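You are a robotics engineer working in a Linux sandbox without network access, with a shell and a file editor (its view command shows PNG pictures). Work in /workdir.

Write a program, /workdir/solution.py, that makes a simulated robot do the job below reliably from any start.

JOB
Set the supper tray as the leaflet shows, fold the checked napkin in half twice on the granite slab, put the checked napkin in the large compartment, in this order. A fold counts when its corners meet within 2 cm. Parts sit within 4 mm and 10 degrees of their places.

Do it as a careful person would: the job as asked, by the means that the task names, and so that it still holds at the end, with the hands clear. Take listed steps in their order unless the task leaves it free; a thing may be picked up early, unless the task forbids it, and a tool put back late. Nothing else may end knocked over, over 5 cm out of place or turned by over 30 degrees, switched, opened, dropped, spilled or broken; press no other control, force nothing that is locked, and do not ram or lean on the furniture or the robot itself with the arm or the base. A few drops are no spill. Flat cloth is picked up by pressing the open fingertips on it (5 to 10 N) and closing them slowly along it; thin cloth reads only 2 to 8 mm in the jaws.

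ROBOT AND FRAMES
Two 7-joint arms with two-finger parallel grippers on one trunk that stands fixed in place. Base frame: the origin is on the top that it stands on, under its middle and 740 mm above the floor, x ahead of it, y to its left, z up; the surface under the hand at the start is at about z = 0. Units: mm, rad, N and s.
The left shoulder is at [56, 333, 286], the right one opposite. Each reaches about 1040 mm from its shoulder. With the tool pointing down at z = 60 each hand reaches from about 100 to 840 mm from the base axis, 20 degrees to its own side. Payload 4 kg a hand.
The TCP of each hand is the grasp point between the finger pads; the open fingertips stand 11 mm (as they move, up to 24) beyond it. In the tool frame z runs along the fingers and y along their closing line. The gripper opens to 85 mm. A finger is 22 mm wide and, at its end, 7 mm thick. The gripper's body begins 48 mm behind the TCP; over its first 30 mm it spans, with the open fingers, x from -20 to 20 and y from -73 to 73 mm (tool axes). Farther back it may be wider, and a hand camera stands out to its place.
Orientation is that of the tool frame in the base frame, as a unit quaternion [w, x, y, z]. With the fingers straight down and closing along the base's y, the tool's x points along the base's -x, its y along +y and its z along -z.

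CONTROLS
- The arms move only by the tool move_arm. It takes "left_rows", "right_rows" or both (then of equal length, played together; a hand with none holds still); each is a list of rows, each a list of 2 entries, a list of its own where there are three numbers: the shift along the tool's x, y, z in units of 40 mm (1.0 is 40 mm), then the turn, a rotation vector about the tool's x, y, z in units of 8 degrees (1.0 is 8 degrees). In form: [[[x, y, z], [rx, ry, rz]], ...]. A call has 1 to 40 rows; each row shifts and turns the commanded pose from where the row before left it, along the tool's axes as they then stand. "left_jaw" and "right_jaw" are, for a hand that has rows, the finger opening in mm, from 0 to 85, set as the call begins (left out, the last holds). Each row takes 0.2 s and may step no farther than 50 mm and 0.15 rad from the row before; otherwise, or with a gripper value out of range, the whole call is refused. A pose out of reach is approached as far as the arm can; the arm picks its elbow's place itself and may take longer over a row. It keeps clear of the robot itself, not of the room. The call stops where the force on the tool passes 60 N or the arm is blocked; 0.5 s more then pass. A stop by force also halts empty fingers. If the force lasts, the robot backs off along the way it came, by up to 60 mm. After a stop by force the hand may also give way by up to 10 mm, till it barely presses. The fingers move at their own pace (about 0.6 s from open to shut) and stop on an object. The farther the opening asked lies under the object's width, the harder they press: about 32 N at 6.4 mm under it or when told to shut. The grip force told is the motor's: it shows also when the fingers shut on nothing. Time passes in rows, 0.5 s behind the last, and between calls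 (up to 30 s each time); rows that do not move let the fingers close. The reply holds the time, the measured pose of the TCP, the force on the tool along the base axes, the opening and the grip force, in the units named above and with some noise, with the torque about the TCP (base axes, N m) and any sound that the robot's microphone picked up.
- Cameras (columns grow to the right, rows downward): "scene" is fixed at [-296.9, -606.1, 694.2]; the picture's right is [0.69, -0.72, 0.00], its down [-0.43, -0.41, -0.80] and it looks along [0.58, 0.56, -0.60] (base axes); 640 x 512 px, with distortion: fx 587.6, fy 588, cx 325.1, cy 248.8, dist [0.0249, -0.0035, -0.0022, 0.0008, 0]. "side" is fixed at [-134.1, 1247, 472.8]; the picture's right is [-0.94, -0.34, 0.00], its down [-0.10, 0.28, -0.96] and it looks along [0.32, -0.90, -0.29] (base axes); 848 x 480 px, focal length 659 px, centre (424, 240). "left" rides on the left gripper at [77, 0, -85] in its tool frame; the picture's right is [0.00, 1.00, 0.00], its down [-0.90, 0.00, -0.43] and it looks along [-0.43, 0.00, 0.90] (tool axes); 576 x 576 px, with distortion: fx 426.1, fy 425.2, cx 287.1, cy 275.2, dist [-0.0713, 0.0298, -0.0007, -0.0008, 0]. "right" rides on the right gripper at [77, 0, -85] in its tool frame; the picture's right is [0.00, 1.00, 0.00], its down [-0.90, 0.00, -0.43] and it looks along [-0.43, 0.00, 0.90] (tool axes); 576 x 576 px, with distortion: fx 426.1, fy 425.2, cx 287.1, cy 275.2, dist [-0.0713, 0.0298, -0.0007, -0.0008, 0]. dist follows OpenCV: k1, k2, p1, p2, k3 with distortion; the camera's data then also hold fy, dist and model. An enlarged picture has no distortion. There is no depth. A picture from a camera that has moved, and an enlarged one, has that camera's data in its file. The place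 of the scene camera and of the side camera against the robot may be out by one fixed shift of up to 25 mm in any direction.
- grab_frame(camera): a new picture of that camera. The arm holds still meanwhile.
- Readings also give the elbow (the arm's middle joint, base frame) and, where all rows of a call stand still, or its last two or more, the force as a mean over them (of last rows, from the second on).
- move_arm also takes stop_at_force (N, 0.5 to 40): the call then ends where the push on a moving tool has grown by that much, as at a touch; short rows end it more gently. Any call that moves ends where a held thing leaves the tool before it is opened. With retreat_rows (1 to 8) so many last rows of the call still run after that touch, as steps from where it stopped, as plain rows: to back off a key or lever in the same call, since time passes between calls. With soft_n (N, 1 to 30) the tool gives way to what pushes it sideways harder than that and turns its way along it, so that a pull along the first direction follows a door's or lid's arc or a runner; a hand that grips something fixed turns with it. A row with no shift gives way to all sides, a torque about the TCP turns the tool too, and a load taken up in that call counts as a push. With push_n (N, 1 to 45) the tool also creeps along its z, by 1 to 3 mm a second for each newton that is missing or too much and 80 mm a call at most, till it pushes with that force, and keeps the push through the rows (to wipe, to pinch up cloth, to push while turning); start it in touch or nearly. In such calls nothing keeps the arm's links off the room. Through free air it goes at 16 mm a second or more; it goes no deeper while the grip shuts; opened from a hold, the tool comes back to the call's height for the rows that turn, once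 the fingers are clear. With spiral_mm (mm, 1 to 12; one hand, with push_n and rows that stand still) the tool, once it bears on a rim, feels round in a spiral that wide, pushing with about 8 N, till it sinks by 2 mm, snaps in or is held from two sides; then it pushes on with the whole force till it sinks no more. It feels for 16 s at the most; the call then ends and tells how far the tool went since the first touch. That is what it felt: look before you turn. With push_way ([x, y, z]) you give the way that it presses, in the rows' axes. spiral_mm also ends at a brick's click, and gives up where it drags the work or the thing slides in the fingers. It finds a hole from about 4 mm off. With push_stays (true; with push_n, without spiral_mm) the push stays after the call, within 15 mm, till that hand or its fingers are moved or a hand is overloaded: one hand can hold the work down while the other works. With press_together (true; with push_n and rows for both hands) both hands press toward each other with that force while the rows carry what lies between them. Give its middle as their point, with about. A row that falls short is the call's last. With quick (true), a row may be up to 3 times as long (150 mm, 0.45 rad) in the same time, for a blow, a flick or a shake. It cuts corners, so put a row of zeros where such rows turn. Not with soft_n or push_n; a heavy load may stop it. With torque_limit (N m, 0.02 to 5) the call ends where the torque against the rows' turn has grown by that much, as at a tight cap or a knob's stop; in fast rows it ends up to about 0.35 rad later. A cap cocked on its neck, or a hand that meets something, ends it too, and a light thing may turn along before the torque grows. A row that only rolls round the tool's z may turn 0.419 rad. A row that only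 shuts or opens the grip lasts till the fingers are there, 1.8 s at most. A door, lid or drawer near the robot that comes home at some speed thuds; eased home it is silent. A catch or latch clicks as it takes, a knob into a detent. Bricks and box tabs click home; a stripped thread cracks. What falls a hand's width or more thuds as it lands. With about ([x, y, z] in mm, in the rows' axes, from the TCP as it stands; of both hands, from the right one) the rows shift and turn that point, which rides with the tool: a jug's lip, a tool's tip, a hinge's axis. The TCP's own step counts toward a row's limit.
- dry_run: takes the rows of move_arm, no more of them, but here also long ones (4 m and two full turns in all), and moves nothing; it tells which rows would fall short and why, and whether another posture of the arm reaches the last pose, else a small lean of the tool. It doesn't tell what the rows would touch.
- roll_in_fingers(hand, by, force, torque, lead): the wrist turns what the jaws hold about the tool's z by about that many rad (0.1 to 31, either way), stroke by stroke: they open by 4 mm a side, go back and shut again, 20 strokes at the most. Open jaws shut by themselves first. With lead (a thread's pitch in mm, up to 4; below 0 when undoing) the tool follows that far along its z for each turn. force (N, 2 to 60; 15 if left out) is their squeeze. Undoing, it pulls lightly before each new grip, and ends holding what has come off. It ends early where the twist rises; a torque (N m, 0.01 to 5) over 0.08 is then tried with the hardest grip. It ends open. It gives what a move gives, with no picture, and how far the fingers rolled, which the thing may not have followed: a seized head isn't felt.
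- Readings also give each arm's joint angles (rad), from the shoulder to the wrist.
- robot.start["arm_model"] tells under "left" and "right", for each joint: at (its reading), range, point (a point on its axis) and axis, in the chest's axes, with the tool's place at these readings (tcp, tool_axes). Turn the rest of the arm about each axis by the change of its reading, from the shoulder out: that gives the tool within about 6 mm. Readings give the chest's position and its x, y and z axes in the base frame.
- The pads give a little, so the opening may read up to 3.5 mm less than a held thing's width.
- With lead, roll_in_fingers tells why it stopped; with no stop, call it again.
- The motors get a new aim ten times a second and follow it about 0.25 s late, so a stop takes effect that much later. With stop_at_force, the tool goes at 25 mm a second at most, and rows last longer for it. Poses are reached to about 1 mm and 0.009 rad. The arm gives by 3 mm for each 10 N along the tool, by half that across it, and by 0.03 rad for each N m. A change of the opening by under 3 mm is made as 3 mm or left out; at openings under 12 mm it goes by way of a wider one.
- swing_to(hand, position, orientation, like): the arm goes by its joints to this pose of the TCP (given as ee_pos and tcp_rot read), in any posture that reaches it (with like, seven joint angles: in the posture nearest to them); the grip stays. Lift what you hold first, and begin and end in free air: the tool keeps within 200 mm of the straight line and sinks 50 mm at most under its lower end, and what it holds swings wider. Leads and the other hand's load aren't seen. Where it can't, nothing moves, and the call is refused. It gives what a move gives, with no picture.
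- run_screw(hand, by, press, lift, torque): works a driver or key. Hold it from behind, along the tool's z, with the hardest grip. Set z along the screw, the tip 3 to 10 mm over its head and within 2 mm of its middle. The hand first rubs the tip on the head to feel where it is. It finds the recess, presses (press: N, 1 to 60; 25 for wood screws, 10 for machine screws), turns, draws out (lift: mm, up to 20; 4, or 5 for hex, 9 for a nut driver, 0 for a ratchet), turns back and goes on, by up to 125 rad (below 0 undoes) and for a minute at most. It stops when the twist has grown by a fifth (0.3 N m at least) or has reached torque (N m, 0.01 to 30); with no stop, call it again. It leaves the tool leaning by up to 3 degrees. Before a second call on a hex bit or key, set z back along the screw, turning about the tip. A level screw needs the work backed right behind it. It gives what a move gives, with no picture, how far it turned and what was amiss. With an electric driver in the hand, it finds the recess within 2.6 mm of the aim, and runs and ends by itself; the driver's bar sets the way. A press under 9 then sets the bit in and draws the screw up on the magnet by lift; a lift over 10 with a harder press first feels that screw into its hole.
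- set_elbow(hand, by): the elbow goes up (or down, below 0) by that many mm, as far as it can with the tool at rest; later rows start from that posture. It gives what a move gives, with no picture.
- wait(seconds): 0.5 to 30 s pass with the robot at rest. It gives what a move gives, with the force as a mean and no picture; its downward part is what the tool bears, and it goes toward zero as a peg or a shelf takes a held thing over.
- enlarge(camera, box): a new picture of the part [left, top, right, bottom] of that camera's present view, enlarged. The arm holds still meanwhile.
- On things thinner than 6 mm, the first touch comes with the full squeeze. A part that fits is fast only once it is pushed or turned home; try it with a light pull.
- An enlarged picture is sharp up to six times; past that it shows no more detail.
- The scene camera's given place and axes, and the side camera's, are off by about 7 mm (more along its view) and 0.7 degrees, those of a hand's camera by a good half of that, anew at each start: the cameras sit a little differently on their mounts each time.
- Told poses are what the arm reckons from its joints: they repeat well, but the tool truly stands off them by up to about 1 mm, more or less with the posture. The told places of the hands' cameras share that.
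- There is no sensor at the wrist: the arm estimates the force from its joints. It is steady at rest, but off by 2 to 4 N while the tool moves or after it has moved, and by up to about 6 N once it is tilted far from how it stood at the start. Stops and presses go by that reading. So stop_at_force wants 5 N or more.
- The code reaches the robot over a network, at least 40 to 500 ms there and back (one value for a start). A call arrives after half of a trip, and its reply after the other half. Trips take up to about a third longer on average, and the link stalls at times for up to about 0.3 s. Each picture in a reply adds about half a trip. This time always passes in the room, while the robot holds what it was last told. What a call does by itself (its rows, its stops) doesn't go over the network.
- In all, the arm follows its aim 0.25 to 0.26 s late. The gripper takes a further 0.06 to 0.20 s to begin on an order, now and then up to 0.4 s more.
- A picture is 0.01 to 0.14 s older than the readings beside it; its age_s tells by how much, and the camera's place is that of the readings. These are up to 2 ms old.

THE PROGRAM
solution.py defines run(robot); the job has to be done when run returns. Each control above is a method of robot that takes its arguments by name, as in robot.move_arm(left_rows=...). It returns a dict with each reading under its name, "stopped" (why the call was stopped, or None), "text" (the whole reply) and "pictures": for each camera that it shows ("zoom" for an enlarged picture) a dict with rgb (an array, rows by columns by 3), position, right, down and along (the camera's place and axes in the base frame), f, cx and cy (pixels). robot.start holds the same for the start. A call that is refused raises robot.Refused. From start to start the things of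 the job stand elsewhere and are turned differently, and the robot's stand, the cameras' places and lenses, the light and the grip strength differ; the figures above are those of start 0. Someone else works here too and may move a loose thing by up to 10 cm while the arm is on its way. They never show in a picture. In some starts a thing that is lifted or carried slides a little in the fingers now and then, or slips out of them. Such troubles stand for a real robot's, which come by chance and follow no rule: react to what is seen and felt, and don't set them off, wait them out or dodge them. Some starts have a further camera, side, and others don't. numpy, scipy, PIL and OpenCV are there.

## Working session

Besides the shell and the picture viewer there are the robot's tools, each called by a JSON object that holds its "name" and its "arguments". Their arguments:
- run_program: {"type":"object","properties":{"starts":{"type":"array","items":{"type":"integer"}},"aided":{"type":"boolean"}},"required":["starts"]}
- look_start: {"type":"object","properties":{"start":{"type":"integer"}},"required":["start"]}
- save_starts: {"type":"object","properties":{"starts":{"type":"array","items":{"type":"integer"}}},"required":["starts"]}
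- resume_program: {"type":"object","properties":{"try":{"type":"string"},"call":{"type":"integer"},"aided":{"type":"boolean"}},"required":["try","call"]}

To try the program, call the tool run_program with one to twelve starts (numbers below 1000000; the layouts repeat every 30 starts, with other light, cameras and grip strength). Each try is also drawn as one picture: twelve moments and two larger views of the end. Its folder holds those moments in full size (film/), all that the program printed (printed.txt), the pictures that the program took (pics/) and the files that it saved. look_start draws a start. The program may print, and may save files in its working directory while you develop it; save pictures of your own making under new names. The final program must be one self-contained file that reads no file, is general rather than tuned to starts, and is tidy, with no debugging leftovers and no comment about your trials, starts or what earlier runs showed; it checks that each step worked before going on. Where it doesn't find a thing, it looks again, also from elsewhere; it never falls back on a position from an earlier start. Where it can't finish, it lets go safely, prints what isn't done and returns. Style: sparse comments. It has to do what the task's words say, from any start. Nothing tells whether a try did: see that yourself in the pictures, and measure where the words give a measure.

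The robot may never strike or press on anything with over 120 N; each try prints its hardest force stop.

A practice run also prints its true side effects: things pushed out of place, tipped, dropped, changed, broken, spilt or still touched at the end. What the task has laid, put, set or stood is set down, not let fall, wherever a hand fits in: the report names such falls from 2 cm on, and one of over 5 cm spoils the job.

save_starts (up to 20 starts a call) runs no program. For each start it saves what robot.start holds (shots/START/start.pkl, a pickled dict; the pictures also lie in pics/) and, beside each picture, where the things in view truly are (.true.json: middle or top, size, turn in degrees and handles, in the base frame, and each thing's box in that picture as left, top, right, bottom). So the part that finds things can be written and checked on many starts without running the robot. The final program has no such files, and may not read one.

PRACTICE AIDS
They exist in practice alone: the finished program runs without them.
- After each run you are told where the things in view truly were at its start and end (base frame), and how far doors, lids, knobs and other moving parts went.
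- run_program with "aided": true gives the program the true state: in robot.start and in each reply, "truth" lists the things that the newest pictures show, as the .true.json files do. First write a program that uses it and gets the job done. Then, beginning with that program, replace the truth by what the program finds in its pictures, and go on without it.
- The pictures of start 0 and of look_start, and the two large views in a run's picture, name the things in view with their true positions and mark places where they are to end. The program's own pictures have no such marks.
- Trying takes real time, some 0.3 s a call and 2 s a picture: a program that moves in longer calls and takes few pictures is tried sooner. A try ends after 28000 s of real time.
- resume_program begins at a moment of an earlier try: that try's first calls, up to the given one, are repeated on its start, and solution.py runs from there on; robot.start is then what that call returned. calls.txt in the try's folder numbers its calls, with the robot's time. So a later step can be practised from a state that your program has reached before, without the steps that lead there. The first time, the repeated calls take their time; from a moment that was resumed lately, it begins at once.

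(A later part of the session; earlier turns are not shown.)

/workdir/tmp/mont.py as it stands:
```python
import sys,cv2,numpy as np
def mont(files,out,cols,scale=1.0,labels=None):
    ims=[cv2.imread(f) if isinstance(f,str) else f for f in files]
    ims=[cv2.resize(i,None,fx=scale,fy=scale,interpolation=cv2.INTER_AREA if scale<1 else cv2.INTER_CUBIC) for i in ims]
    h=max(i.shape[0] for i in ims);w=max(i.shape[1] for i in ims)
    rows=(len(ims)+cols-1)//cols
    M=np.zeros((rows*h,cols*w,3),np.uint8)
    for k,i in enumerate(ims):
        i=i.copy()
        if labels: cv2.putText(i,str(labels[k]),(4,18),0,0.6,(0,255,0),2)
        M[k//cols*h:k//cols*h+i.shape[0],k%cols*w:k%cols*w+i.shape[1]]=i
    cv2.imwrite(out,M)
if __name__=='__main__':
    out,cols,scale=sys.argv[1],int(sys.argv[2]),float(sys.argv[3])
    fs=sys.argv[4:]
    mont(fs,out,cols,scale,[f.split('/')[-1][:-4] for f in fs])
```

View /workdir/tmp/m1.png

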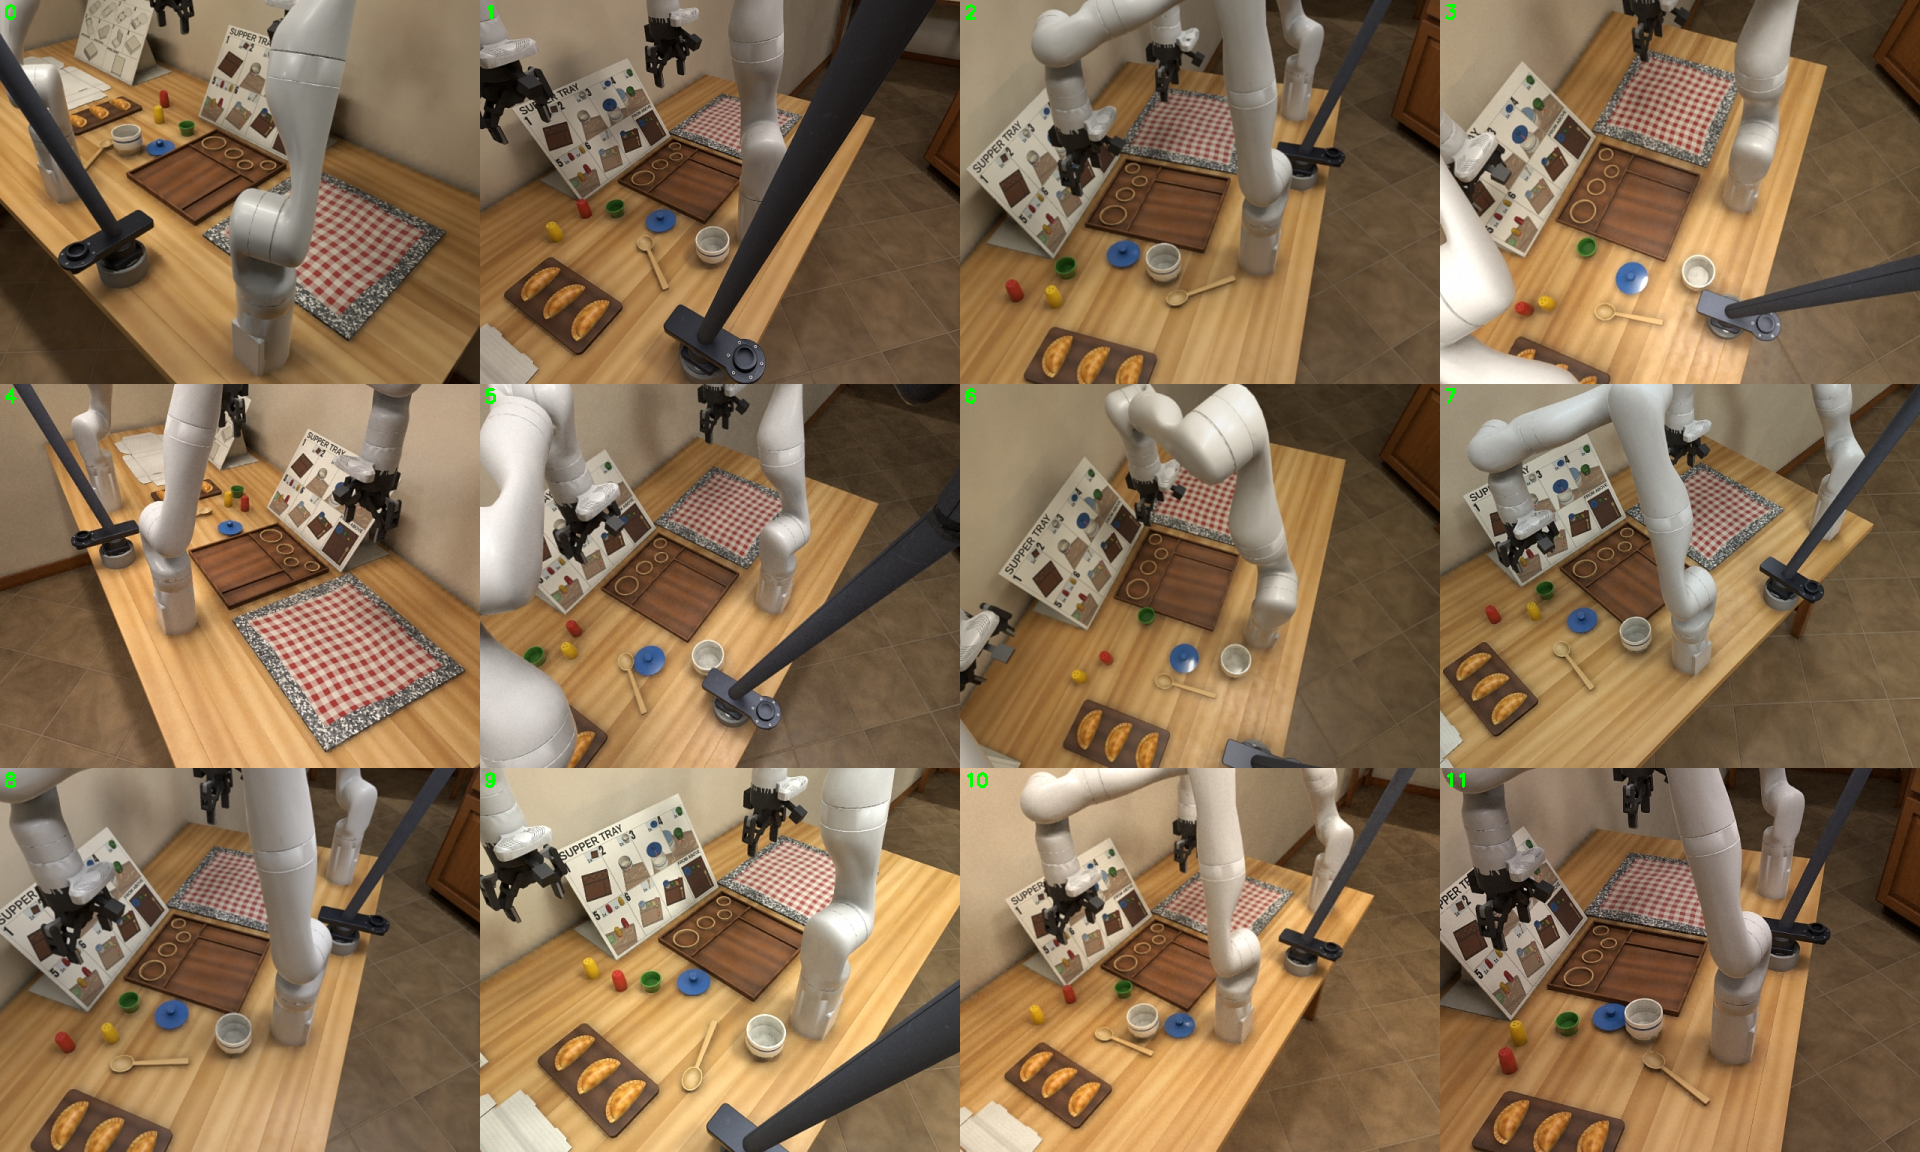

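```bash
cd /workdir; cat > tmp/tab.py <<'E'
import json,pickle,glob,numpy as np
for s in range(40):
    T={}
    for f in glob.glob(f'shots/{s}/pics/*.true.json'):
        for t in json.load(open(f))['things']: T.setdefault(t['name'],t)
    d=pickle.load(open(f'shots/{s}/start.pkl','rb'))
    def p(n,yaw=False):
        t=T.get(n)
        if not t: return '--'
        c=t.get('centre',t.get('top'))
        return f"{c[0]:4.0f},{c[1]:5.0f}"+(f"/{t['yaw']:4.0f}" if yaw else '')
    print(s,'tray',p('supper tray',1),'slab',p('granite slab',1),'leaf',p('leaflet',1),'cup',p('soup cup'),'cov',p('soup cup cover'),'salt',p('salt pot'),'pep',p('pepper pot'),'rel',p('relish dish'),'sp',p('beech soup spoon',1))
print()
for s in range(40):
    T={}
    for f in glob.glob(f'shots/{s}/pics/*.true.json'):
        for t in json.load(open(f))['things']: T.setdefault(t['name'],t)
    d=pickle.load(open(f'shots/{s}/start.pkl','rb'))
    print(s,d['left_ee_pos'],d['right_ee_pos'],d['chest position'],list(d['pictures']),d['pictures']['scene']['position'],d['pictures']['left']['f'],d['pictures']['left']['rgb'].shape, d['arm_model']['left']['point'][1], T['checked napkin']['own_corners'][0],T['supper tray']['foot_top_z'])
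E
python3 tmp/tab.py
```

```text
0 tray  357,  130/ -91 slab  371, -240/ -91 leaf  646,  176/ -91 cup  277,  378 cov  344,  318 salt  447,  454 pep  530,  531 rel  460,  334 sp  193,  418/ -59
1 tray  357, -435/ -91 slab  371, -806/ -91 leaf  646, -390/ -91 cup  119, -215 cov  304, -238 salt  503,  -54 pep  505, -152 rel  434, -202 sp  233, -122/-121
2 tray  357,  201/ -91 slab  371, -169/ -91 leaf  646,  247/ -91 cup  270,  428 cov  388,  401 salt  488,  572 pep  584,  579 rel  500,  486 sp  170,  454/ -52
3 tray  357, -223/ -91 slab  371, -593/ -91 leaf  646, -178/ -91 cup   98,  -72 cov  260,  -11 salt  429,  120 pep  475,  150 rel  401,  -43 sp  228,   78/ -80
4 tray  357, -223/ -91 slab  371, -593/ -91 leaf  646, -178/ -91 cup  143,    6 cov  373,  -22 salt  442,  121 pep  480,   65 rel  505,  169 sp  283,  100/ -77
5 tray  357, -223/ -91 slab  371, -593/ -91 leaf  646, -178/ -91 cup  110,  -59 cov  252,   16 salt  445,  111 pep  484,   57 rel  511,  169 sp  249,   84/-122
6 tray  357, -435/ -91 slab  371, -806/ -91 leaf  646, -390/ -91 cup  106, -219 cov  248, -190 salt  501,  -48 pep  455, -117 rel  396, -270 sp  216, -116/ -87
7 tray  392,  236/ -91 slab  406, -134/ -91 leaf  682,  282/ -91 cup  195,  393 cov  359,  448 salt  471,  526 pep  545,  609 rel  511,  457 sp  264,  553/ -97
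8 tray  357,  201/ -91 slab  371, -169/ -91 leaf  646,  247/ -91 cup  174,  412 cov  348,  394 salt  452,  499 pep  536,  554 rel  460,  404 sp  333,  525/ -67
9 tray  357, -435/ -91 slab  371, -806/ -91 leaf  650, -391/ -91 cup  107, -208 cov  346, -248 salt  568, -109 pep  482, -127 rel  422, -176 sp  200, -110/  21
10 tray  357,  201/ -91 slab  371, -169/ -91 leaf  646,  247/ -91 cup  258,  459 cov  184,  398 salt  528,  585 pep  509,  483 rel  392,  382 sp  277,  522/ -83
11 tray  357,  130/ -91 slab  371, -240/ -91 leaf  646,  176/ -91 cup  253,  339 cov  339,  319 salt  505,  434 pep  489,  507 rel  418,  375 sp  153,  444/-118
12 tray  357, -223/ -91 slab  371, -593/ -91 leaf  646, -178/ -91 cup  121,  -45 cov  259,   -2 salt  594,  133 pep  515,  101 rel  453,  -16 sp  292,   63/-116
13 tray  392,  166/ -91 slab  406, -205/ -91 leaf  682,  233/ -91 cup  270,  349 cov  416,  380 salt  472,  497 pep  510,  434 rel  536,  542 sp  328,  483/ -88
14 tray  357, -435/ -91 slab  371, -806/ -91 leaf  646, -390/ -91 cup   97, -179 cov  307, -244 salt  528,  -63 pep  450, -117 rel  458, -218 sp  292, -150/-113
15 tray  357,  130/ -91 slab  371, -240/ -91 leaf  646,  176/ -91 cup  212,  354 cov  351,  317 salt  479,  436 pep  508,  508 rel  418,  386 sp  293,  458/ -82
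16 tray  357, -435/ -91 slab  371, -806/ -91 leaf  646, -390/ -91 cup   97, -202 cov  323, -232 salt  460,  -61 pep  474, -133 rel  448, -217 sp  227,  -91/-148
17 tray  357,  201/ -91 slab  371, -169/ -91 leaf  646,  247/ -91 cup  207,  451 cov  358,  411 salt  522,  486 pep  457,  512 rel  511,  577 sp  325,  449/ -61
18 tray  357,  130/ -91 slab  371, -240/ -91 leaf  646,  176/ -91 cup  207,  328 cov  355,  345 salt  494,  542 pep  522,  461 rel  453,  375 sp  167,  442/ -54
19 tray  357,  130/ -91 slab  371, -240/ -91 leaf  646,  176/ -92 cup  265,  306 cov  392,  340 salt  441,  474 pep  472,  413 rel  568,  502 sp  224,  389/ -76
20 tray  392,  166/ -91 slab  406, -205/ -91 leaf  682,  211/ -91 cup  174,  371 cov  350,  382 salt  532,  478 pep  555,  573 rel  481,  415 sp  251,  483/ -98
21 tray  357,  130/ -91 slab  371, -240/ -91 leaf  646,  176/ -91 cup  158,  250 cov  325,  347 salt  472,  477 pep  553,  477 rel  489,  398 sp  310,  445/-118
22 tray  357, -223/ -91 slab  371, -593/ -91 leaf  646, -178/ -91 cup  120,  -70 cov  257,   24 salt  445,  122 pep  578,  142 rel  476,    1 sp  237,  124/-114
23 tray  357, -152/ -91 slab  371, -523/ -91 leaf  646, -107/ -91 cup  100,   68 cov  263,   34 salt  514,  137 pep  450,  173 rel  419,   83 sp  273,  144/ -67
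24 tray  357,  201/ -91 slab  371, -169/ -91 leaf  646,  247/ -91 cup  180,  379 cov  355,  390 salt  571,  563 pep  463,  510 rel  445,  420 sp  277,  502/ -91
25 tray  392,  166/ -91 slab  406, -205/ -91 leaf  682,  211/ -91 cup  203,  337 cov  368,  368 salt  494,  485 pep  557,  548 rel  516,  406 sp  300,  466/ -80
26 tray  357, -223/ -91 slab  371, -593/ -91 leaf  646, -178/ -91 cup  155,  -86 cov  416,   -2 salt  424,  116 pep  484,   66 rel  564,  147 sp  161,  123/  74
27 tray  357, -223/ -91 slab  371, -593/ -91 leaf  646, -178/ -91 cup  150,  -48 cov  281,    2 salt  512,   68 pep  445,  127 rel  443,   -9 sp  268,   99/ -68
28 tray  357, -435/ -91 slab  371, -806/ -91 leaf  646, -390/ -91 cup  113, -175 cov  316, -242 salt  465,  -84 pep  591,  -55 rel  516, -141 sp  335, -143/ -98
29 tray  357, -223/ -91 slab  371, -593/ -91 leaf  646, -178/ -91 cup  127,  -50 cov  329,  -22 salt  476,  150 pep  515,   68 rel  463,    7 sp  155,  129/  31
30 tray  357,  130/ -91 slab  371, -240/ -91 leaf  646,  176/ -91 cup  277,  378 cov  344,  318 salt  447,  454 pep  530,  531 rel  460,  334 sp  193,  418/ -59
31 tray  357, -435/ -91 slab  371, -806/ -91 leaf  646, -390/ -91 cup  119, -215 cov  304, -238 salt  503,  -54 pep  505, -152 rel  434, -202 sp  233, -122/-121
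32 tray  357,  201/ -91 slab  371, -169/ -91 leaf  646,  247/ -91 cup  270,  428 cov  388,  401 salt  488,  572 pep  584,  579 rel  500,  486 sp  170,  454/ -52
33 tray  357, -223/ -91 slab  371, -593/ -91 leaf  646, -178/ -91 cup   98,  -72 cov  260,  -11 salt  429,  120 pep  475,  150 rel  401,  -43 sp  228,   78/ -80
34 tray  357, -223/ -91 slab  371, -593/ -91 leaf  646, -178/ -91 cup  143,    6 cov  373,  -22 salt  442,  121 pep  480,   65 rel  505,  169 sp  283,  100/ -77
35 tray  357, -223/ -91 slab  371, -593/ -91 leaf  646, -178/ -91 cup  110,  -59 cov  252,   16 salt  445,  111 pep  484,   57 rel  511,  169 sp  249,   84/-122
36 tray  357, -435/ -91 slab  371, -806/ -91 leaf  646, -390/ -91 cup  106, -219 cov  248, -190 salt  501,  -48 pep  455, -117 rel  396, -270 sp  216, -116/ -87
37 tray  392,  236/ -91 slab  406, -134/ -91 leaf  682,  282/ -91 cup  195,  393 cov  359,  448 salt  471,  526 pep  545,  609 rel  511,  457 sp  264,  553/ -97
38 tray  357,  201/ -91 slab  371, -169/ -91 leaf  646,  247/ -91 cup  174,  412 cov  348,  394 salt  452,  499 pep  536,  554 rel  460,  404 sp  333,  525/ -67
39 tray  357, -435/ -91 slab  371, -806/ -91 leaf  650, -391/ -91 cup  107, -208 cov  346, -248 salt  568, -109 pep  482, -127 rel  422, -176 sp  200, -110/  21

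0 [437.1, 323.3, 333.5] [453.4, -76.9, 319.7] [0.1, -0.0, 285.9] ['scene', 'right', 'left', 'side'] [-296.9 -606.1  694.2] 426.1 (576, 576, 3) [55.8, 333.4, 0.0] [209.0, -69.0, 9.0] [0.0, 18.0]
1 [453.7, -75.0, 343.8] [387.2, -447.0, 324.2] [0.1, 0.1, 285.8] ['scene', 'right', 'left', 'side'] [-153.6  190.7  685. ] 426.1 (576, 576, 3) [63.9, 333.7, 0.0] [209.0, -634.0, 9.0] [0.0, 18.0]
2 [424.4, 428.4, 284.8] [375.7, 20.5, 258.9] [0.0, 0.0, 285.8] ['scene', 'right', 'left', 'side'] [ -11.7 1116.2  993.2] 426.1 (576, 576, 3) [61.1, 335.3, 0.0] [209.0, 2.0, 9.0] [0.0, 18.0]
3 [542.6, -30.1, 306.3] [375.0, -502.7, 319.9] [0.2, -0.1, 285.8] ['scene', 'right', 'left', 'side'] [ 43.6 169.1 975. ] 426.1 (576, 576, 3) [63.0, 334.4, 0.0] [209.0, -422.0, 9.0] [0.0, 18.0]
4 [375.5, -26.1, 343.1] [443.8, -519.2, 272.8] [0.1, -0.0, 285.7] ['scene', 'right', 'left', 'side'] [ -119.2 -1029.3   753.9] 426.1 (576, 576, 3) [64.3, 333.3, 0.0] [209.0, -422.0, 9.0] [0.0, 18.0]
5 [373.2, -48.6, 342.3] [404.0, -577.0, 319.8] [0.2, 0.1, 285.8] ['scene', 'right', 'left', 'side'] [-101.8  229.6  901.6] 426.1 (576, 576, 3) [64.3, 333.3, 0.0] [209.0, -422.0, 9.0] [0.0, 18.0]
6 [543.5, -6.0, 340.4] [431.5, -492.8, 247.2] [-0.0, -0.0, 285.6] ['scene', 'right', 'left', 'side'] [114.   57.3 993. ] 426.1 (576, 576, 3) [63.0, 334.4, 0.0] [209.0, -634.0, 9.0] [0.0, 18.0]
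7 [418.5, 492.2, 258.9] [374.8, 26.8, 280.3] [-0.0, 0.1, 285.8] ['scene', 'right', 'left', 'side'] [-355.4  807.8 1080.3] 426.1 (576, 576, 3) [60.3, 335.4, 0.0] [244.0, 37.0, 9.0] [0.0, 18.0]
8 [435.8, 450.6, 291.6] [376.0, -24.0, 334.5] [-0.2, 0.1, 286.0] ['scene', 'right', 'left', 'side'] [  7.8 795.6 784.7] 426.1 (576, 576, 3) [60.5, 335.3, 0.0] [209.0, 2.0, 9.0] [0.0, 18.0]
9 [541.5, -45.0, 286.2] [349.9, -529.4, 260.2] [-0.1, -0.1, 285.7] ['scene', 'right', 'left', 'side'] [-107.1  185.1  752.1] 426.1 (576, 576, 3) [63.3, 334.2, 0.0] [209.0, -634.0, 9.0] [0.0, 18.0]
10 [403.6, 480.1, 308.6] [375.6, 33.6, 272.6] [0.2, 0.1, 285.8] ['scene', 'right', 'left', 'side'] [-277.1 1003.7  957.9] 426.1 (576, 576, 3) [62.2, 334.9, 0.0] [209.0, 2.0, 9.0] [0.0, 18.0]
11 [483.4, 398.0, 276.6] [375.0, -29.5, 336.9] [0.1, -0.1, 285.8] ['scene', 'right', 'left', 'side'] [ -45.5 1094.9  866.7] 426.1 (576, 576, 3) [61.2, 335.2, 0.0] [209.0, -69.0, 9.0] [0.0, 18.0]
12 [371.2, -60.4, 256.0] [442.5, -614.2, 311.3] [-0.1, 0.0, 285.8] ['scene', 'right', 'left', 'side'] [ -272.6 -1050.5  1155.6] 426.1 (576, 576, 3) [63.9, 333.7, 0.0] [209.0, -422.0, 9.0] [0.0, 18.0]
13 [438.7, 418.6, 342.1] [375.5, -24.7, 338.4] [0.0, 0.1, 285.7] ['scene', 'right', 'left', 'side'] [-307.   920.3  944.4] 426.1 (576, 576, 3) [61.3, 335.2, 0.0] [244.0, -33.0, 9.0] [0.0, 18.0]
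14 [542.0, -38.9, 326.1] [460.0, -596.1, 238.8] [0.1, -0.1, 285.8] ['scene', 'right', 'left', 'side'] [ -495.3 -1441.2  1463.6] 426.1 (576, 576, 3) [63.1, 334.4, 0.0] [209.0, -634.0, 9.0] [0.0, 18.0]
15 [535.9, 448.1, 238.6] [449.3, -98.9, 294.3] [0.0, 0.1, 285.9] ['scene', 'right', 'left', 'side'] [ 72.2 771.3 757.7] 426.1 (576, 576, 3) [61.6, 335.1, 0.0] [209.0, -69.0, 9.0] [0.0, 18.0]
16 [374.7, -34.9, 245.6] [448.9, -518.8, 256.2] [-0.0, 0.1, 285.9] ['scene', 'right', 'left', 'side'] [  -38.7 -1319.2   746.7] 426.1 (576, 576, 3) [64.2, 333.3, 0.0] [209.0, -634.0, 9.0] [0.0, 18.0]
17 [439.7, 456.3, 259.7] [374.4, 38.3, 284.4] [-0.2, -0.1, 285.8] ['scene', 'right', 'left', 'side'] [   4.9 1183.3  896. ] 426.1 (576, 576, 3) [62.1, 335.0, 0.0] [209.0, 2.0, 9.0] [0.0, 18.0]
18 [452.0, 396.9, 255.3] [375.8, -18.1, 292.0] [0.0, 0.1, 285.8] ['scene', 'right', 'left', 'side'] [-282.6  934.5  971.3] 426.1 (576, 576, 3) [61.9, 335.0, 0.0] [209.0, -69.0, 9.0] [0.0, 18.0]
19 [416.2, 349.7, 314.2] [375.6, -23.0, 337.0] [0.0, -0.1, 285.8] ['scene', 'right', 'left', 'side'] [-241.7 -627.1  726.1] 426.1 (576, 576, 3) [64.8, 327.6, 0.0] [209.0, -69.0, 9.0] [0.0, 18.0]
20 [491.7, 471.7, 269.6] [374.0, -39.6, 332.6] [-0.0, -0.2, 285.9] ['scene', 'right', 'left', 'side'] [ 18.3 603.3 960.4] 426.1 (576, 576, 3) [61.5, 335.2, 0.0] [244.0, -33.0, 9.0] [0.0, 18.0]
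21 [494.7, 420.0, 331.6] [371.8, -56.8, 326.2] [0.1, 0.1, 285.9] ['scene', 'right', 'left', 'side'] [-240.8 -776.9 1127. ] 426.1 (576, 576, 3) [62.8, 334.6, 0.0] [209.0, -69.0, 9.0] [0.0, 18.0]
22 [543.4, 0.0, 287.7] [483.4, -530.9, 290.0] [0.0, -0.2, 285.7] ['scene', 'right', 'left', 'side'] [-105.5  284.2  844.6] 426.1 (576, 576, 3) [62.4, 334.8, 0.0] [209.0, -422.0, 9.0] [0.0, 18.0]
23 [376.0, -13.9, 270.6] [478.5, -542.9, 259.3] [0.1, -0.1, 285.8] ['scene', 'right', 'left', 'side'] [  318.1 -1391.    940.2] 426.1 (576, 576, 3) [64.1, 333.5, 0.0] [209.0, -352.0, 9.0] [0.0, 18.0]
24 [433.3, 536.2, 309.9] [376.2, 15.6, 322.9] [-0.1, -0.1, 285.8] ['scene', 'right', 'left', 'side'] [-142.7  799.4  699.5] 426.1 (576, 576, 3) [59.7, 335.4, 0.0] [209.0, 2.0, 9.0] [0.0, 18.0]
25 [452.1, 459.9, 326.6] [371.9, -55.7, 332.7] [0.0, -0.2, 286.0] ['scene', 'right', 'left', 'side'] [-39.  742.5 771.6] 426.1 (576, 576, 3) [62.3, 334.9, 0.0] [244.0, -33.0, 9.0] [0.0, 18.0]
26 [372.2, -54.7, 249.9] [430.1, -445.6, 271.1] [-0.1, -0.1, 285.9] ['scene', 'right', 'left', 'side'] [ -394.1 -1369.9  1393. ] 426.1 (576, 576, 3) [63.7, 333.9, 0.0] [209.0, -422.0, 9.0] [0.0, 18.0]
27 [540.4, -56.1, 309.9] [453.0, -488.8, 331.7] [0.1, 0.0, 285.6] ['scene', 'right', 'left', 'side'] [-43.6 226.8 879.5] 426.1 (576, 576, 3) [63.3, 334.2, 0.0] [209.0, -422.0, 9.0] [0.0, 18.0]
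28 [376.0, -12.5, 272.0] [447.6, -500.4, 281.4] [-0.0, -0.0, 285.9] ['scene', 'right', 'left', 'side'] [ -377.2 -1594.2  1376.1] 426.1 (576, 576, 3) [64.1, 333.5, 0.0] [209.0, -634.0, 9.0] [0.0, 18.0]
29 [375.4, -15.5, 263.8] [403.4, -479.8, 332.4] [-0.0, -0.1, 285.8] ['scene', 'right', 'left', 'side'] [-192.4  127.8  917.4] 426.1 (576, 576, 3) [64.1, 333.5, 0.0] [209.0, -422.0, 9.0] [0.0, 18.0]
30 [500.3, 353.2, 236.1] [535.7, -90.0, 245.4] [0.0, 0.0, 285.8] ['scene', 'right', 'left', 'side'] [-268.5 -839.8 1068. ] 426.1 (576, 576, 3) [62.2, 334.9, 0.0] [209.0, -69.0, 9.0] [0.0, 18.0]
31 [453.5, -76.0, 323.4] [466.2, -591.3, 259.5] [0.2, -0.1, 285.9] ['scene', 'right', 'left', 'side'] [   30.8 -1209.4   865.6] 426.1 (576, 576, 3) [63.8, 333.8, 0.0] [209.0, -634.0, 9.0] [0.0, 18.0]
32 [439.9, 522.3, 263.2] [372.7, 50.7, 248.0] [0.2, 0.1, 285.8] ['scene', 'right', 'left', 'side'] [  5.1 899.8 673.4] 426.1 (576, 576, 3) [59.9, 335.4, 0.0] [209.0, 2.0, 9.0] [0.0, 18.0]
33 [452.0, -84.9, 264.4] [461.1, -547.9, 261.5] [0.1, 0.1, 285.8] ['scene', 'right', 'left', 'side'] [-16.1 142.8 971.8] 426.1 (576, 576, 3) [63.9, 333.7, 0.0] [209.0, -422.0, 9.0] [0.0, 18.0]
34 [543.5, -0.3, 307.8] [406.7, -477.4, 314.9] [0.1, -0.0, 285.8] ['scene', 'right', 'left', 'side'] [-223.1  196.2  854.3] 426.1 (576, 576, 3) [62.7, 334.6, 0.0] [209.0, -422.0, 9.0] [0.0, 18.0]
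35 [374.3, -39.1, 332.9] [482.7, -577.2, 271.4] [-0.2, 0.0, 285.9] ['scene', 'right', 'left', 'side'] [-216.2  231.2  823.5] 426.1 (576, 576, 3) [64.3, 333.2, 0.0] [209.0, -422.0, 9.0] [0.0, 18.0]
36 [544.1, -13.3, 334.8] [393.5, -604.6, 314.6] [-0.1, 0.1, 285.9] ['scene', 'right', 'left', 'side'] [-77.1 123.4 860.8] 426.1 (576, 576, 3) [62.9, 334.5, 0.0] [209.0, -634.0, 9.0] [0.0, 18.0]
37 [459.3, 596.4, 293.5] [373.4, 43.5, 313.1] [0.2, 0.0, 285.8] ['scene', 'right', 'left', 'side'] [-51.  870.1 665.9] 426.1 (576, 576, 3) [58.6, 335.2, 0.0] [244.0, 37.0, 9.0] [0.0, 18.0]
38 [441.6, 494.3, 280.7] [376.8, 10.2, 320.1] [0.0, 0.0, 285.8] ['scene', 'right', 'left', 'side'] [-143.5  759.6  732.5] 426.1 (576, 576, 3) [60.5, 335.4, 0.0] [209.0, 2.0, 9.0] [0.0, 18.0]
39 [375.9, -14.7, 273.0] [401.9, -420.2, 323.4] [-0.1, 0.3, 285.8] ['scene', 'right', 'left', 'side'] [ -263.7 -1427.   1025.2] 426.1 (576, 576, 3) [64.1, 333.5, 0.0] [209.0, -634.0, 9.0] [0.0, 18.0]
```

```bash
cd /workdir; python3 -c "
import sys; sys.path.insert(0,'tmp')
from mont import mont
import cv2
mont([f'shots/{i}/pics/000_{c}.png' for i in (1,2,3,6,9,14) for c in ('right','left')],'tmp/m1.png',4,0.8,[f'{i}{c}' for i in (1,2,3,6,9,14) for c in ('right','left')])
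"
```

```text
(no output)
```

View /workdir/tmp/m1.png

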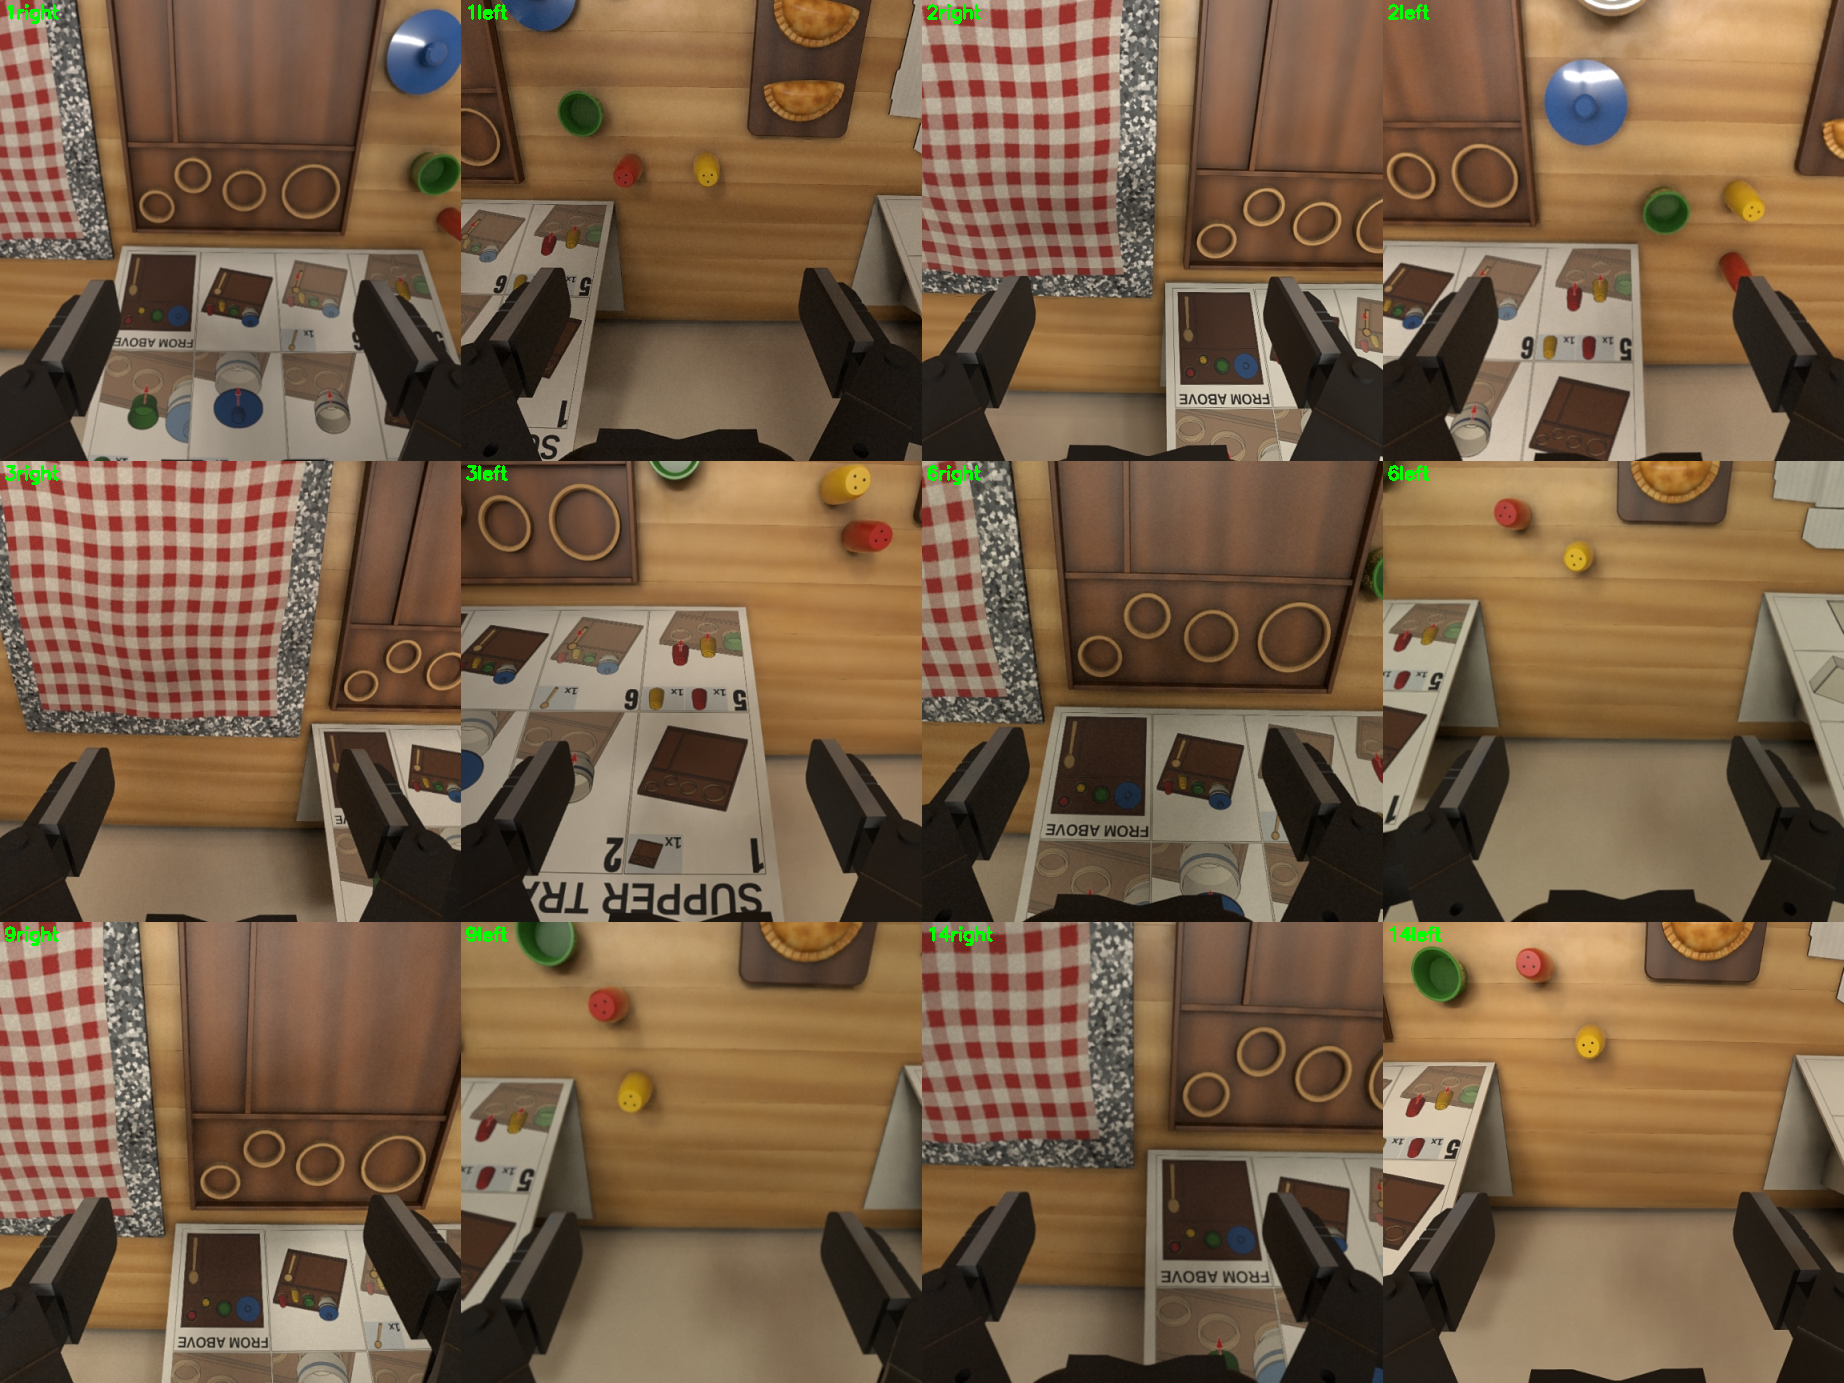

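```bash
cd /workdir; cat > solution.py <<'E'
import time, os, pickle
import numpy as np, cv2
from scipy.spatial.transform import Rotation as Rot

def quat_to_mat(q):
    return Rot.from_quat([q[1], q[2], q[3], q[0]]).as_matrix()
DOWN = np.diag([-1.0, 1.0, -1.0])
def down(yaw=0, pitch=0):
    return Rot.from_euler('z', yaw, degrees=True).as_matrix() @ Rot.from_euler('y', -pitch, degrees=True).as_matrix() @ DOWN

class B:
    def __init__(s, robot):
        s.r = robot; s.last = robot.start
    def pose(s, h):
        return np.array(s.last[h+'_ee_pos']), quat_to_mat(s.last[h+'_tcp_rot'])
    def rows(s, h, p1, R1, step=40):
        p0, R0 = s.pose(h)
        rv = Rot.from_matrix(R0.T @ R1).as_rotvec()
        n = int(max(1, np.ceil(np.linalg.norm(p1-p0)/step), np.ceil(np.linalg.norm(rv)/0.14)))
        rows = []; R = R0
        for i in range(n):
            rows.append([list(R.T @ (p1-p0)/n/40), list(np.degrees(rv)/n/8)])
            R = R @ Rot.from_rotvec(rv/n).as_matrix()
        return rows
    def go(s, h, p, R, **k):
        t = time.time()
        s.last = s.r.move_arm(**{h+'_rows': s.rows(h, np.array(p, float), R)}, **k)
        print('go', h, p, '->', s.last[h+'_ee_pos'], s.last[h+'_tcp_rot'], s.last['stopped'], 'real', round(time.time()-t, 2), 'sim', s.last['time'], list(s.last.get('pictures', {})))
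        return s.last

def run(robot):
    b = B(robot)
    print(os.getcwd(), os.listdir('.'), [a for a in dir(robot) if not a.startswith('_')])
    r = b.go('left', [400, 176, 260], down(0, 30))
    print(r['text']); print({k: v for k, v in r.items() if k not in ('text', 'pictures')})
    t = time.time()
    r = robot.grab_frame(camera='left'); print(time.time()-t); print(r['text']); print(r.keys())
    for box in ([0, 0, 288, 288], [288, 0, 576, 288], [0, 144, 288, 432], [288, 144, 576, 432]):
        t = time.time()
        r = robot.enlarge(camera='left', box=box); print(time.time()-t)
    print(r['text']); print({k: v for k, v in r['pictures']['zoom'].items() if k != 'rgb'}, r['pictures']['zoom']['rgb'].shape)
    b.go('left', [400, 130, 300], down(0, -25))
    robot.grab_frame(camera='left')
    b.go('left', [400, 430, 300], down(0, -25))
    robot.grab_frame(camera='left')
    b.go('right', [400, -240, 330], down(0, -25))
    robot.grab_frame(camera='right')
    r = robot.dry_run(right_rows=[[[0, -10, 0], [0, 0, 0]], [[-20, 0, 0], [0, 0, 0]]])
    print(r)
E
```

```text
(no output)
```

{"name": "run_program", "arguments": {"starts": [0], "aided": true}}

```text
start 0: the program ran to its end; ended at 8 s after 13 calls; force stops 0; side effects: none; picture: runs/003_start0/film.png
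truly, at the start (base frame, mm): soup cup middle [277.0, 378.0, 34.0], turned -109.0 degrees; soup cup cover middle [344.0, 318.0, 17.0], turned -93.0 degrees; salt pot middle [447.0, 454.0, 27.0], turned 125.0 degrees; pepper pot middle [530.0, 531.0, 27.0], turned -140.0 degrees; relish dish middle [460.0, 334.0, 16.0], turned -91.0 degrees; beech soup spoon middle [193.0, 418.0, 7.0], turned -59.0 degrees; checked napkin middle [371.0, -241.0, 8.0], its own corners [[209.0, -69.0, 9.0], [202.0, -392.0, 9.0], [525.0, -406.0, 9.0], [532.0, -82.0, 9.0]], 100% lying open; granite slab top [371.0, -240.0, 8.0], turned -91.0 degrees; large compartment top [301.0, 161.0, 6.0], turned -91.0 degrees; leaflet middle [646.0, 176.0, 133.0], turned -91.0 degrees; supper tray middle [357.0, 130.0, 9.0], turned -91.0 degrees; empanada middle [422.0, 624.0, 23.0], turned -88.0 degrees; empanada middle [340.0, 626.0, 23.0], turned -97.0 degrees
truly, at the end (base frame, mm): soup cup middle [277.0, 378.0, 34.0], turned -109.0 degrees; soup cup cover middle [344.0, 318.0, 17.0], turned -93.0 degrees; salt pot middle [447.0, 454.0, 27.0], turned 125.0 degrees; pepper pot middle [530.0, 531.0, 27.0], turned -140.0 degrees; relish dish middle [460.0, 334.0, 16.0], turned -91.0 degrees; beech soup spoon middle [193.0, 418.0, 7.0], turned -59.0 degrees; checked napkin middle [371.0, -241.0, 8.0], its own corners [[209.0, -69.0, 9.0], [202.0, -392.0, 9.0], [525.0, -406.0, 9.0], [532.0, -82.0, 9.0]], 100% lying open; granite slab top [371.0, -240.0, 8.0], turned -91.0 degrees; large compartment top [301.0, 161.0, 6.0], turned -91.0 degrees; supper tray middle [357.0, 130.0, 9.0], turned -91.0 degrees; leaflet middle [646.0, 176.0, 133.0], turned -91.0 degrees
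rray([-0.0027,  1.    , -0.0015]), 'down': array([0.5669, 0.0028, 0.8237]), 'along': array([ 0.8237,  0.0014, -0.5669]), 'f': 821.6, 'cx': -1.8, 'cy': 261.5, 'age_s': 0.026} (576, 576, 3)
go left [400, 130, 300] -> [399.7, 129.2, 299.8] [-0.216, 0.001, 0.976, -0.001] None real 2.26 sim 4.8 []
go left [400, 430, 300] -> [399.7, 259.7, 300.0] [-0.217, -0.005, 0.976, 0.004] None real 1.94 sim 6.3 []
go right [400, -240, 330] -> [399.4, -240.6, 330.1] [-0.216, -0.001, 0.976, 0.001] None real 1.69 sim 8.1 []
{'stopped': None, 'text': 'right hand would fall short: row 1, 2 (row 1: joint 6, 7 at its end (1 is at the shoulder); short by 91.0 mm and 0.0 rad; no clear posture reaches the last pose from here)', 'right hand would fall short': 'row 1, 2 (row 1: joint 6, 7 at its end (1 is at the shoulder); short by 91.0 mm and 0.0 rad; no clear posture reaches the last pose from here)', 'truth': [{'name': 'soup cup', 'centre': [277.0, 378.0, 34.0], 'size': [82.0, 82.0, 68.0], 'yaw': -109.0, 'tilt': 0, 'foot_top_z': [0.0, 68.0]}, {'name': 'soup cup cover', 'centre': [344.0, 318.0, 17.0], 'size': [84.0, 84.0, 34.0], 'yaw': -93.0, 'tilt': 0, 'foot_top_z': [0.0, 34.0]}, {'name': 'salt pot', 'centre': [447.0, 454.0, 27.0], 'size': [33.0, 32.0, 54.0], 'yaw': 125.0, 'tilt': 0, 'foot_top_z': [0.0, 54.0]}, {'name': 'pepper pot', 'centre': [530.0, 531.0, 27.0], 'size': [33.0, 32.0, 54.0], 'yaw': -140.0, 'tilt': 0, 'foot_top_z': [0.0, 54.0]}, {'name': 'relish dish', 'centre': [460.0, 334.0, 16.0], 'size': [52.0, 52.0, 32.0], 'yaw': -91.0, 'tilt': 0, 'foot_top_z': [0.0, 32.0]}, {'name': 'beech soup spoon', 'centre': [193.0, 418.0, 7.0], 'size': [40.0, 173.0, 13.0], 'yaw': -59.0, 'tilt': 0, 'foot_top_z': [0.0, 13.0]}, {'name': 'checked napkin', 'centre': [371.0, -241.0, 8.0], 'corners': [[202.0,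 -392.0, 9.0], [525.0, -406.0, 9.0], [532.0, -82.0, 9.0], [209.0, -69.0, 9.0]], 'top_z': 11.0, 'own_corners': [[209.0, -69.0, 9.0], [202.0, -392.0, 9.0], [525.0, -406.0, 9.0], [532.0, -82.0, 9.0]], 'lies_open': 1.0}, {'name': 'granite slab', 'top': [371.0, -240.0, 8.0], 'size': [386.0, 386.0], 'yaw': -91.0}, {'name': 'large compartment', 'top': [301.0, 161.0, 6.0], 'size': [204.0, 200.0], 'yaw': -91.0}, {'name': 'supper tray', 'centre': [357.0, 130.0, 9.0], 'size': [280.0, 330.0, 18.0], 'yaw': -91.0, 'tilt': 0, 'foot_top_z': [0.0, 18.0]}, {'name': 'leaflet', 'centre': [646.0, 176.0, 133.0], 'size': [420.0, 193.0, 265.0], 'yaw': -91.0, 'tilt': 0, 'foot_top_z': [0.0, 265.0]}], 'pictures': {}}
```

```bash
cd /workdir; ls -R runs/003_start0; cut -c1-900 runs/003_start0/printed.txt; cat runs/003_start0/calls.txt
```

```text
runs/003_start0:
calls.txt
film
film.png
pics
printed.txt
solution.py

runs/003_start0/film:
00_0s.png
01_0s.png
02_0s.png
03_6s.png
04_6s.png
05_6s.png
06_6s.png
07_6s.png
08_6s.png
09_8s.png
10_8s.png
11_8s.png

runs/003_start0/pics:
000_left.json
000_left.png
000_right.json
000_right.png
000_scene.json
000_scene.png
000_side.json
000_side.png
002_left.json
002_left.png
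003_zoom.json
003_zoom.png
004_zoom.json
004_zoom.png
005_zoom.json
005_zoom.png
006_zoom.json
006_zoom.png
008_left.json
008_left.png
011_left.json
011_left.png
013_right.json
013_right.png
/workdir/runs/003_start0 ['.link', 'solution.py', 'printed.txt', 'pics'] ['Refused', 'start']
go left [400, 176, 260] -> [399.8, 175.9, 260.4] [0.26, -0.002, 0.966, 0.0] None real 1.8 sim 1.8 []
time: 1.8
left_ee_pos: [399.8, 175.9, 260.4]
left_tcp_rot: [0.26, -0.002, 0.966, 0.0]
left_ft_force: [-2.5, 2.1, 0.2]
left_torque: [-0.06, -0.21, -0.14]
left_finger_gap: 85.2
left_grasp_force: 0.0
left_joint angles: [-1.318, 0.042, -1.981, 2.192, 0.623, 0.63, 2.033]
left_elbow: [48.7, 345.0, 706.1]
right_ee_pos: [453.4, -76.9, 319.6]
right_tcp_rot: [0.0, 0.0, 1.0, 0.0]
right_ft_force: [0.1, 0.0, 0.0]
right_torque: [-0.05, 0.06, 0.13]
right_finger_gap: 85.2
right_grasp_force: 0.0
right_joint angles: [0.358, 0.405, -0.328, 1.33, 0.127, 1.428, 2.463]
right_elbow: [216.1, -277.9, 673.1]
left joints allow a turn about the tool's z of: [1.745, -5.061]
chest position: [0.1, -0.0, 285.9]
chest axes: [[1.0, 0.0, 0.0], [0.0, 1.0, 0.0], [0.0, 0.0, 1.0]]
{'stopped': None, 'time': 1.8, 'left_ee_pos': [399.8, 175.9, 260.4], 'left_tcp_rot': [0.26, -0.002, 0.966, 0.0], 'left_ft_force': [-2.5, 2.1, 0.2], 'left_torque': [-0.06, -0.21, -0.14], 'left_finger_gap': 85.2, 'left_grasp_force': 0.0, 'left_joint angles': [-1.318, 0.042, -1.981, 2.192, 0.623, 0.63, 2.033], 'left_elbow': [48.7, 345.0, 706.1], 'right_ee_pos': [453.4, -76.9, 319.6], 'right_tcp_rot': [0.0, 0.0, 1.0, 0.0], 'right_ft_force': [0.1, 0.0, 0.0], 'right_torque': [-0.05, 0.06, 0.13], 'right_finger_gap': 85.2, 'right_grasp_force': 0.0, 'right_joint angles': [0.358, 0.405, -0.328, 1.33, 0.127, 1.428, 2.463], 'right_elbow': [216.1, -277.9, 673.1], "left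 joints allow a turn about the tool's z of": [1.745, -5.061], 'chest position': [0.1, -0.0, 285.9], 'chest axes': [[1.0, 0.0, 0.0], [0.0, 1.0, 0.0], [0.0, 0.0, 1.0]], 'truth': [{'name': 'soup cup', 'centre': [277.0, 378.0, 34.0], 'size'
1.3094463348388672
taken
dict_keys(['stopped', 'text', 'taken', 'truth', 'pictures'])
1.0016274452209473
0.9857280254364014
0.7177059650421143
0.7553238868713379
1.93 times; it has an f, cx and cy of its own
{'position': array([291.3, 176.3, 295.1]), 'right': array([-0.0027,  1.    , -0.0015]), 'down': array([0.5669, 0.0028, 0.8237]), 'along': array([ 0.8237,  0.0014, -0.5669]), 'f': 821.6, 'cx': -1.8, 'cy': 261.5, 'age_s': 0.026} (576, 576, 3)
go left [400, 130, 300] -> [399.7, 129.2, 299.8] [-0.216, 0.001, 0.976, -0.001] None real 2.26 sim 4.8 []
go left [400, 430, 300] -> [399.7, 259.7, 300.0] [-0.217, -0.005, 0.976, 0.004] None real 1.94 sim 6.3 []
go right [400, -240, 330] -> [399.4, -240.6, 330.1] [-0.216, -0.001, 0.976, 0.001] None real 1.69 sim 8.1 []
{'stopped': None, 'text': 'right hand would fall short: row 1, 2 (row 1: joint 6, 7 at its end (1 is at the shoulder); short by 91.0 mm and 0.0 rad; no clear posture reaches the last pose from here)', 'right hand would fall short': 'row 1, 2 (row 1: joint 6, 7 at its end (1 is at the shoulder); short by 91.0 mm and 0.0 rad; no clear posture reaches the last pose from here)', 'truth': [{'name': 'soup cup', 'centre': [277.0, 378.0, 34.0], 'size': [82.0, 82.0, 68.0], 'yaw': -109.0, 'tilt': 0, 'foot_top_z': [0.0, 68.0]}, {'name': 'soup cup cover', 'centre': [344.0, 318.0, 17.0], 'size': [84.0, 84.0, 34.0], 'yaw': -93.0, 'tilt': 0, 'foot_top_z': [0.0, 34.0]}, {'name': 'salt pot', 'centre': [447.0, 454.0, 27.0], 'size': [33.0, 32.0, 54.0], 'yaw': 125.0, 'tilt': 0, 'foot_top_z': [0.0, 54.0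]}, {'name': 'pepper pot', 'centre': [530.0, 531.0, 27.0], 'size': [33.0, 32.0, 54.0], 'yaw': -140.0, 'tilt
1 1.8 s move_arm
2 1.9 s grab_frame
3 2.0 s enlarge
4 2.1 s enlarge
5 2.3 s enlarge
6 2.4 s enlarge
7 4.8 s move_arm
8 4.9 s grab_frame
9 6.3 s move_arm
10 6.5 s grab_frame
11 8.1 s move_arm
12 8.2 s grab_frame
13 8.3 s dry_run
```

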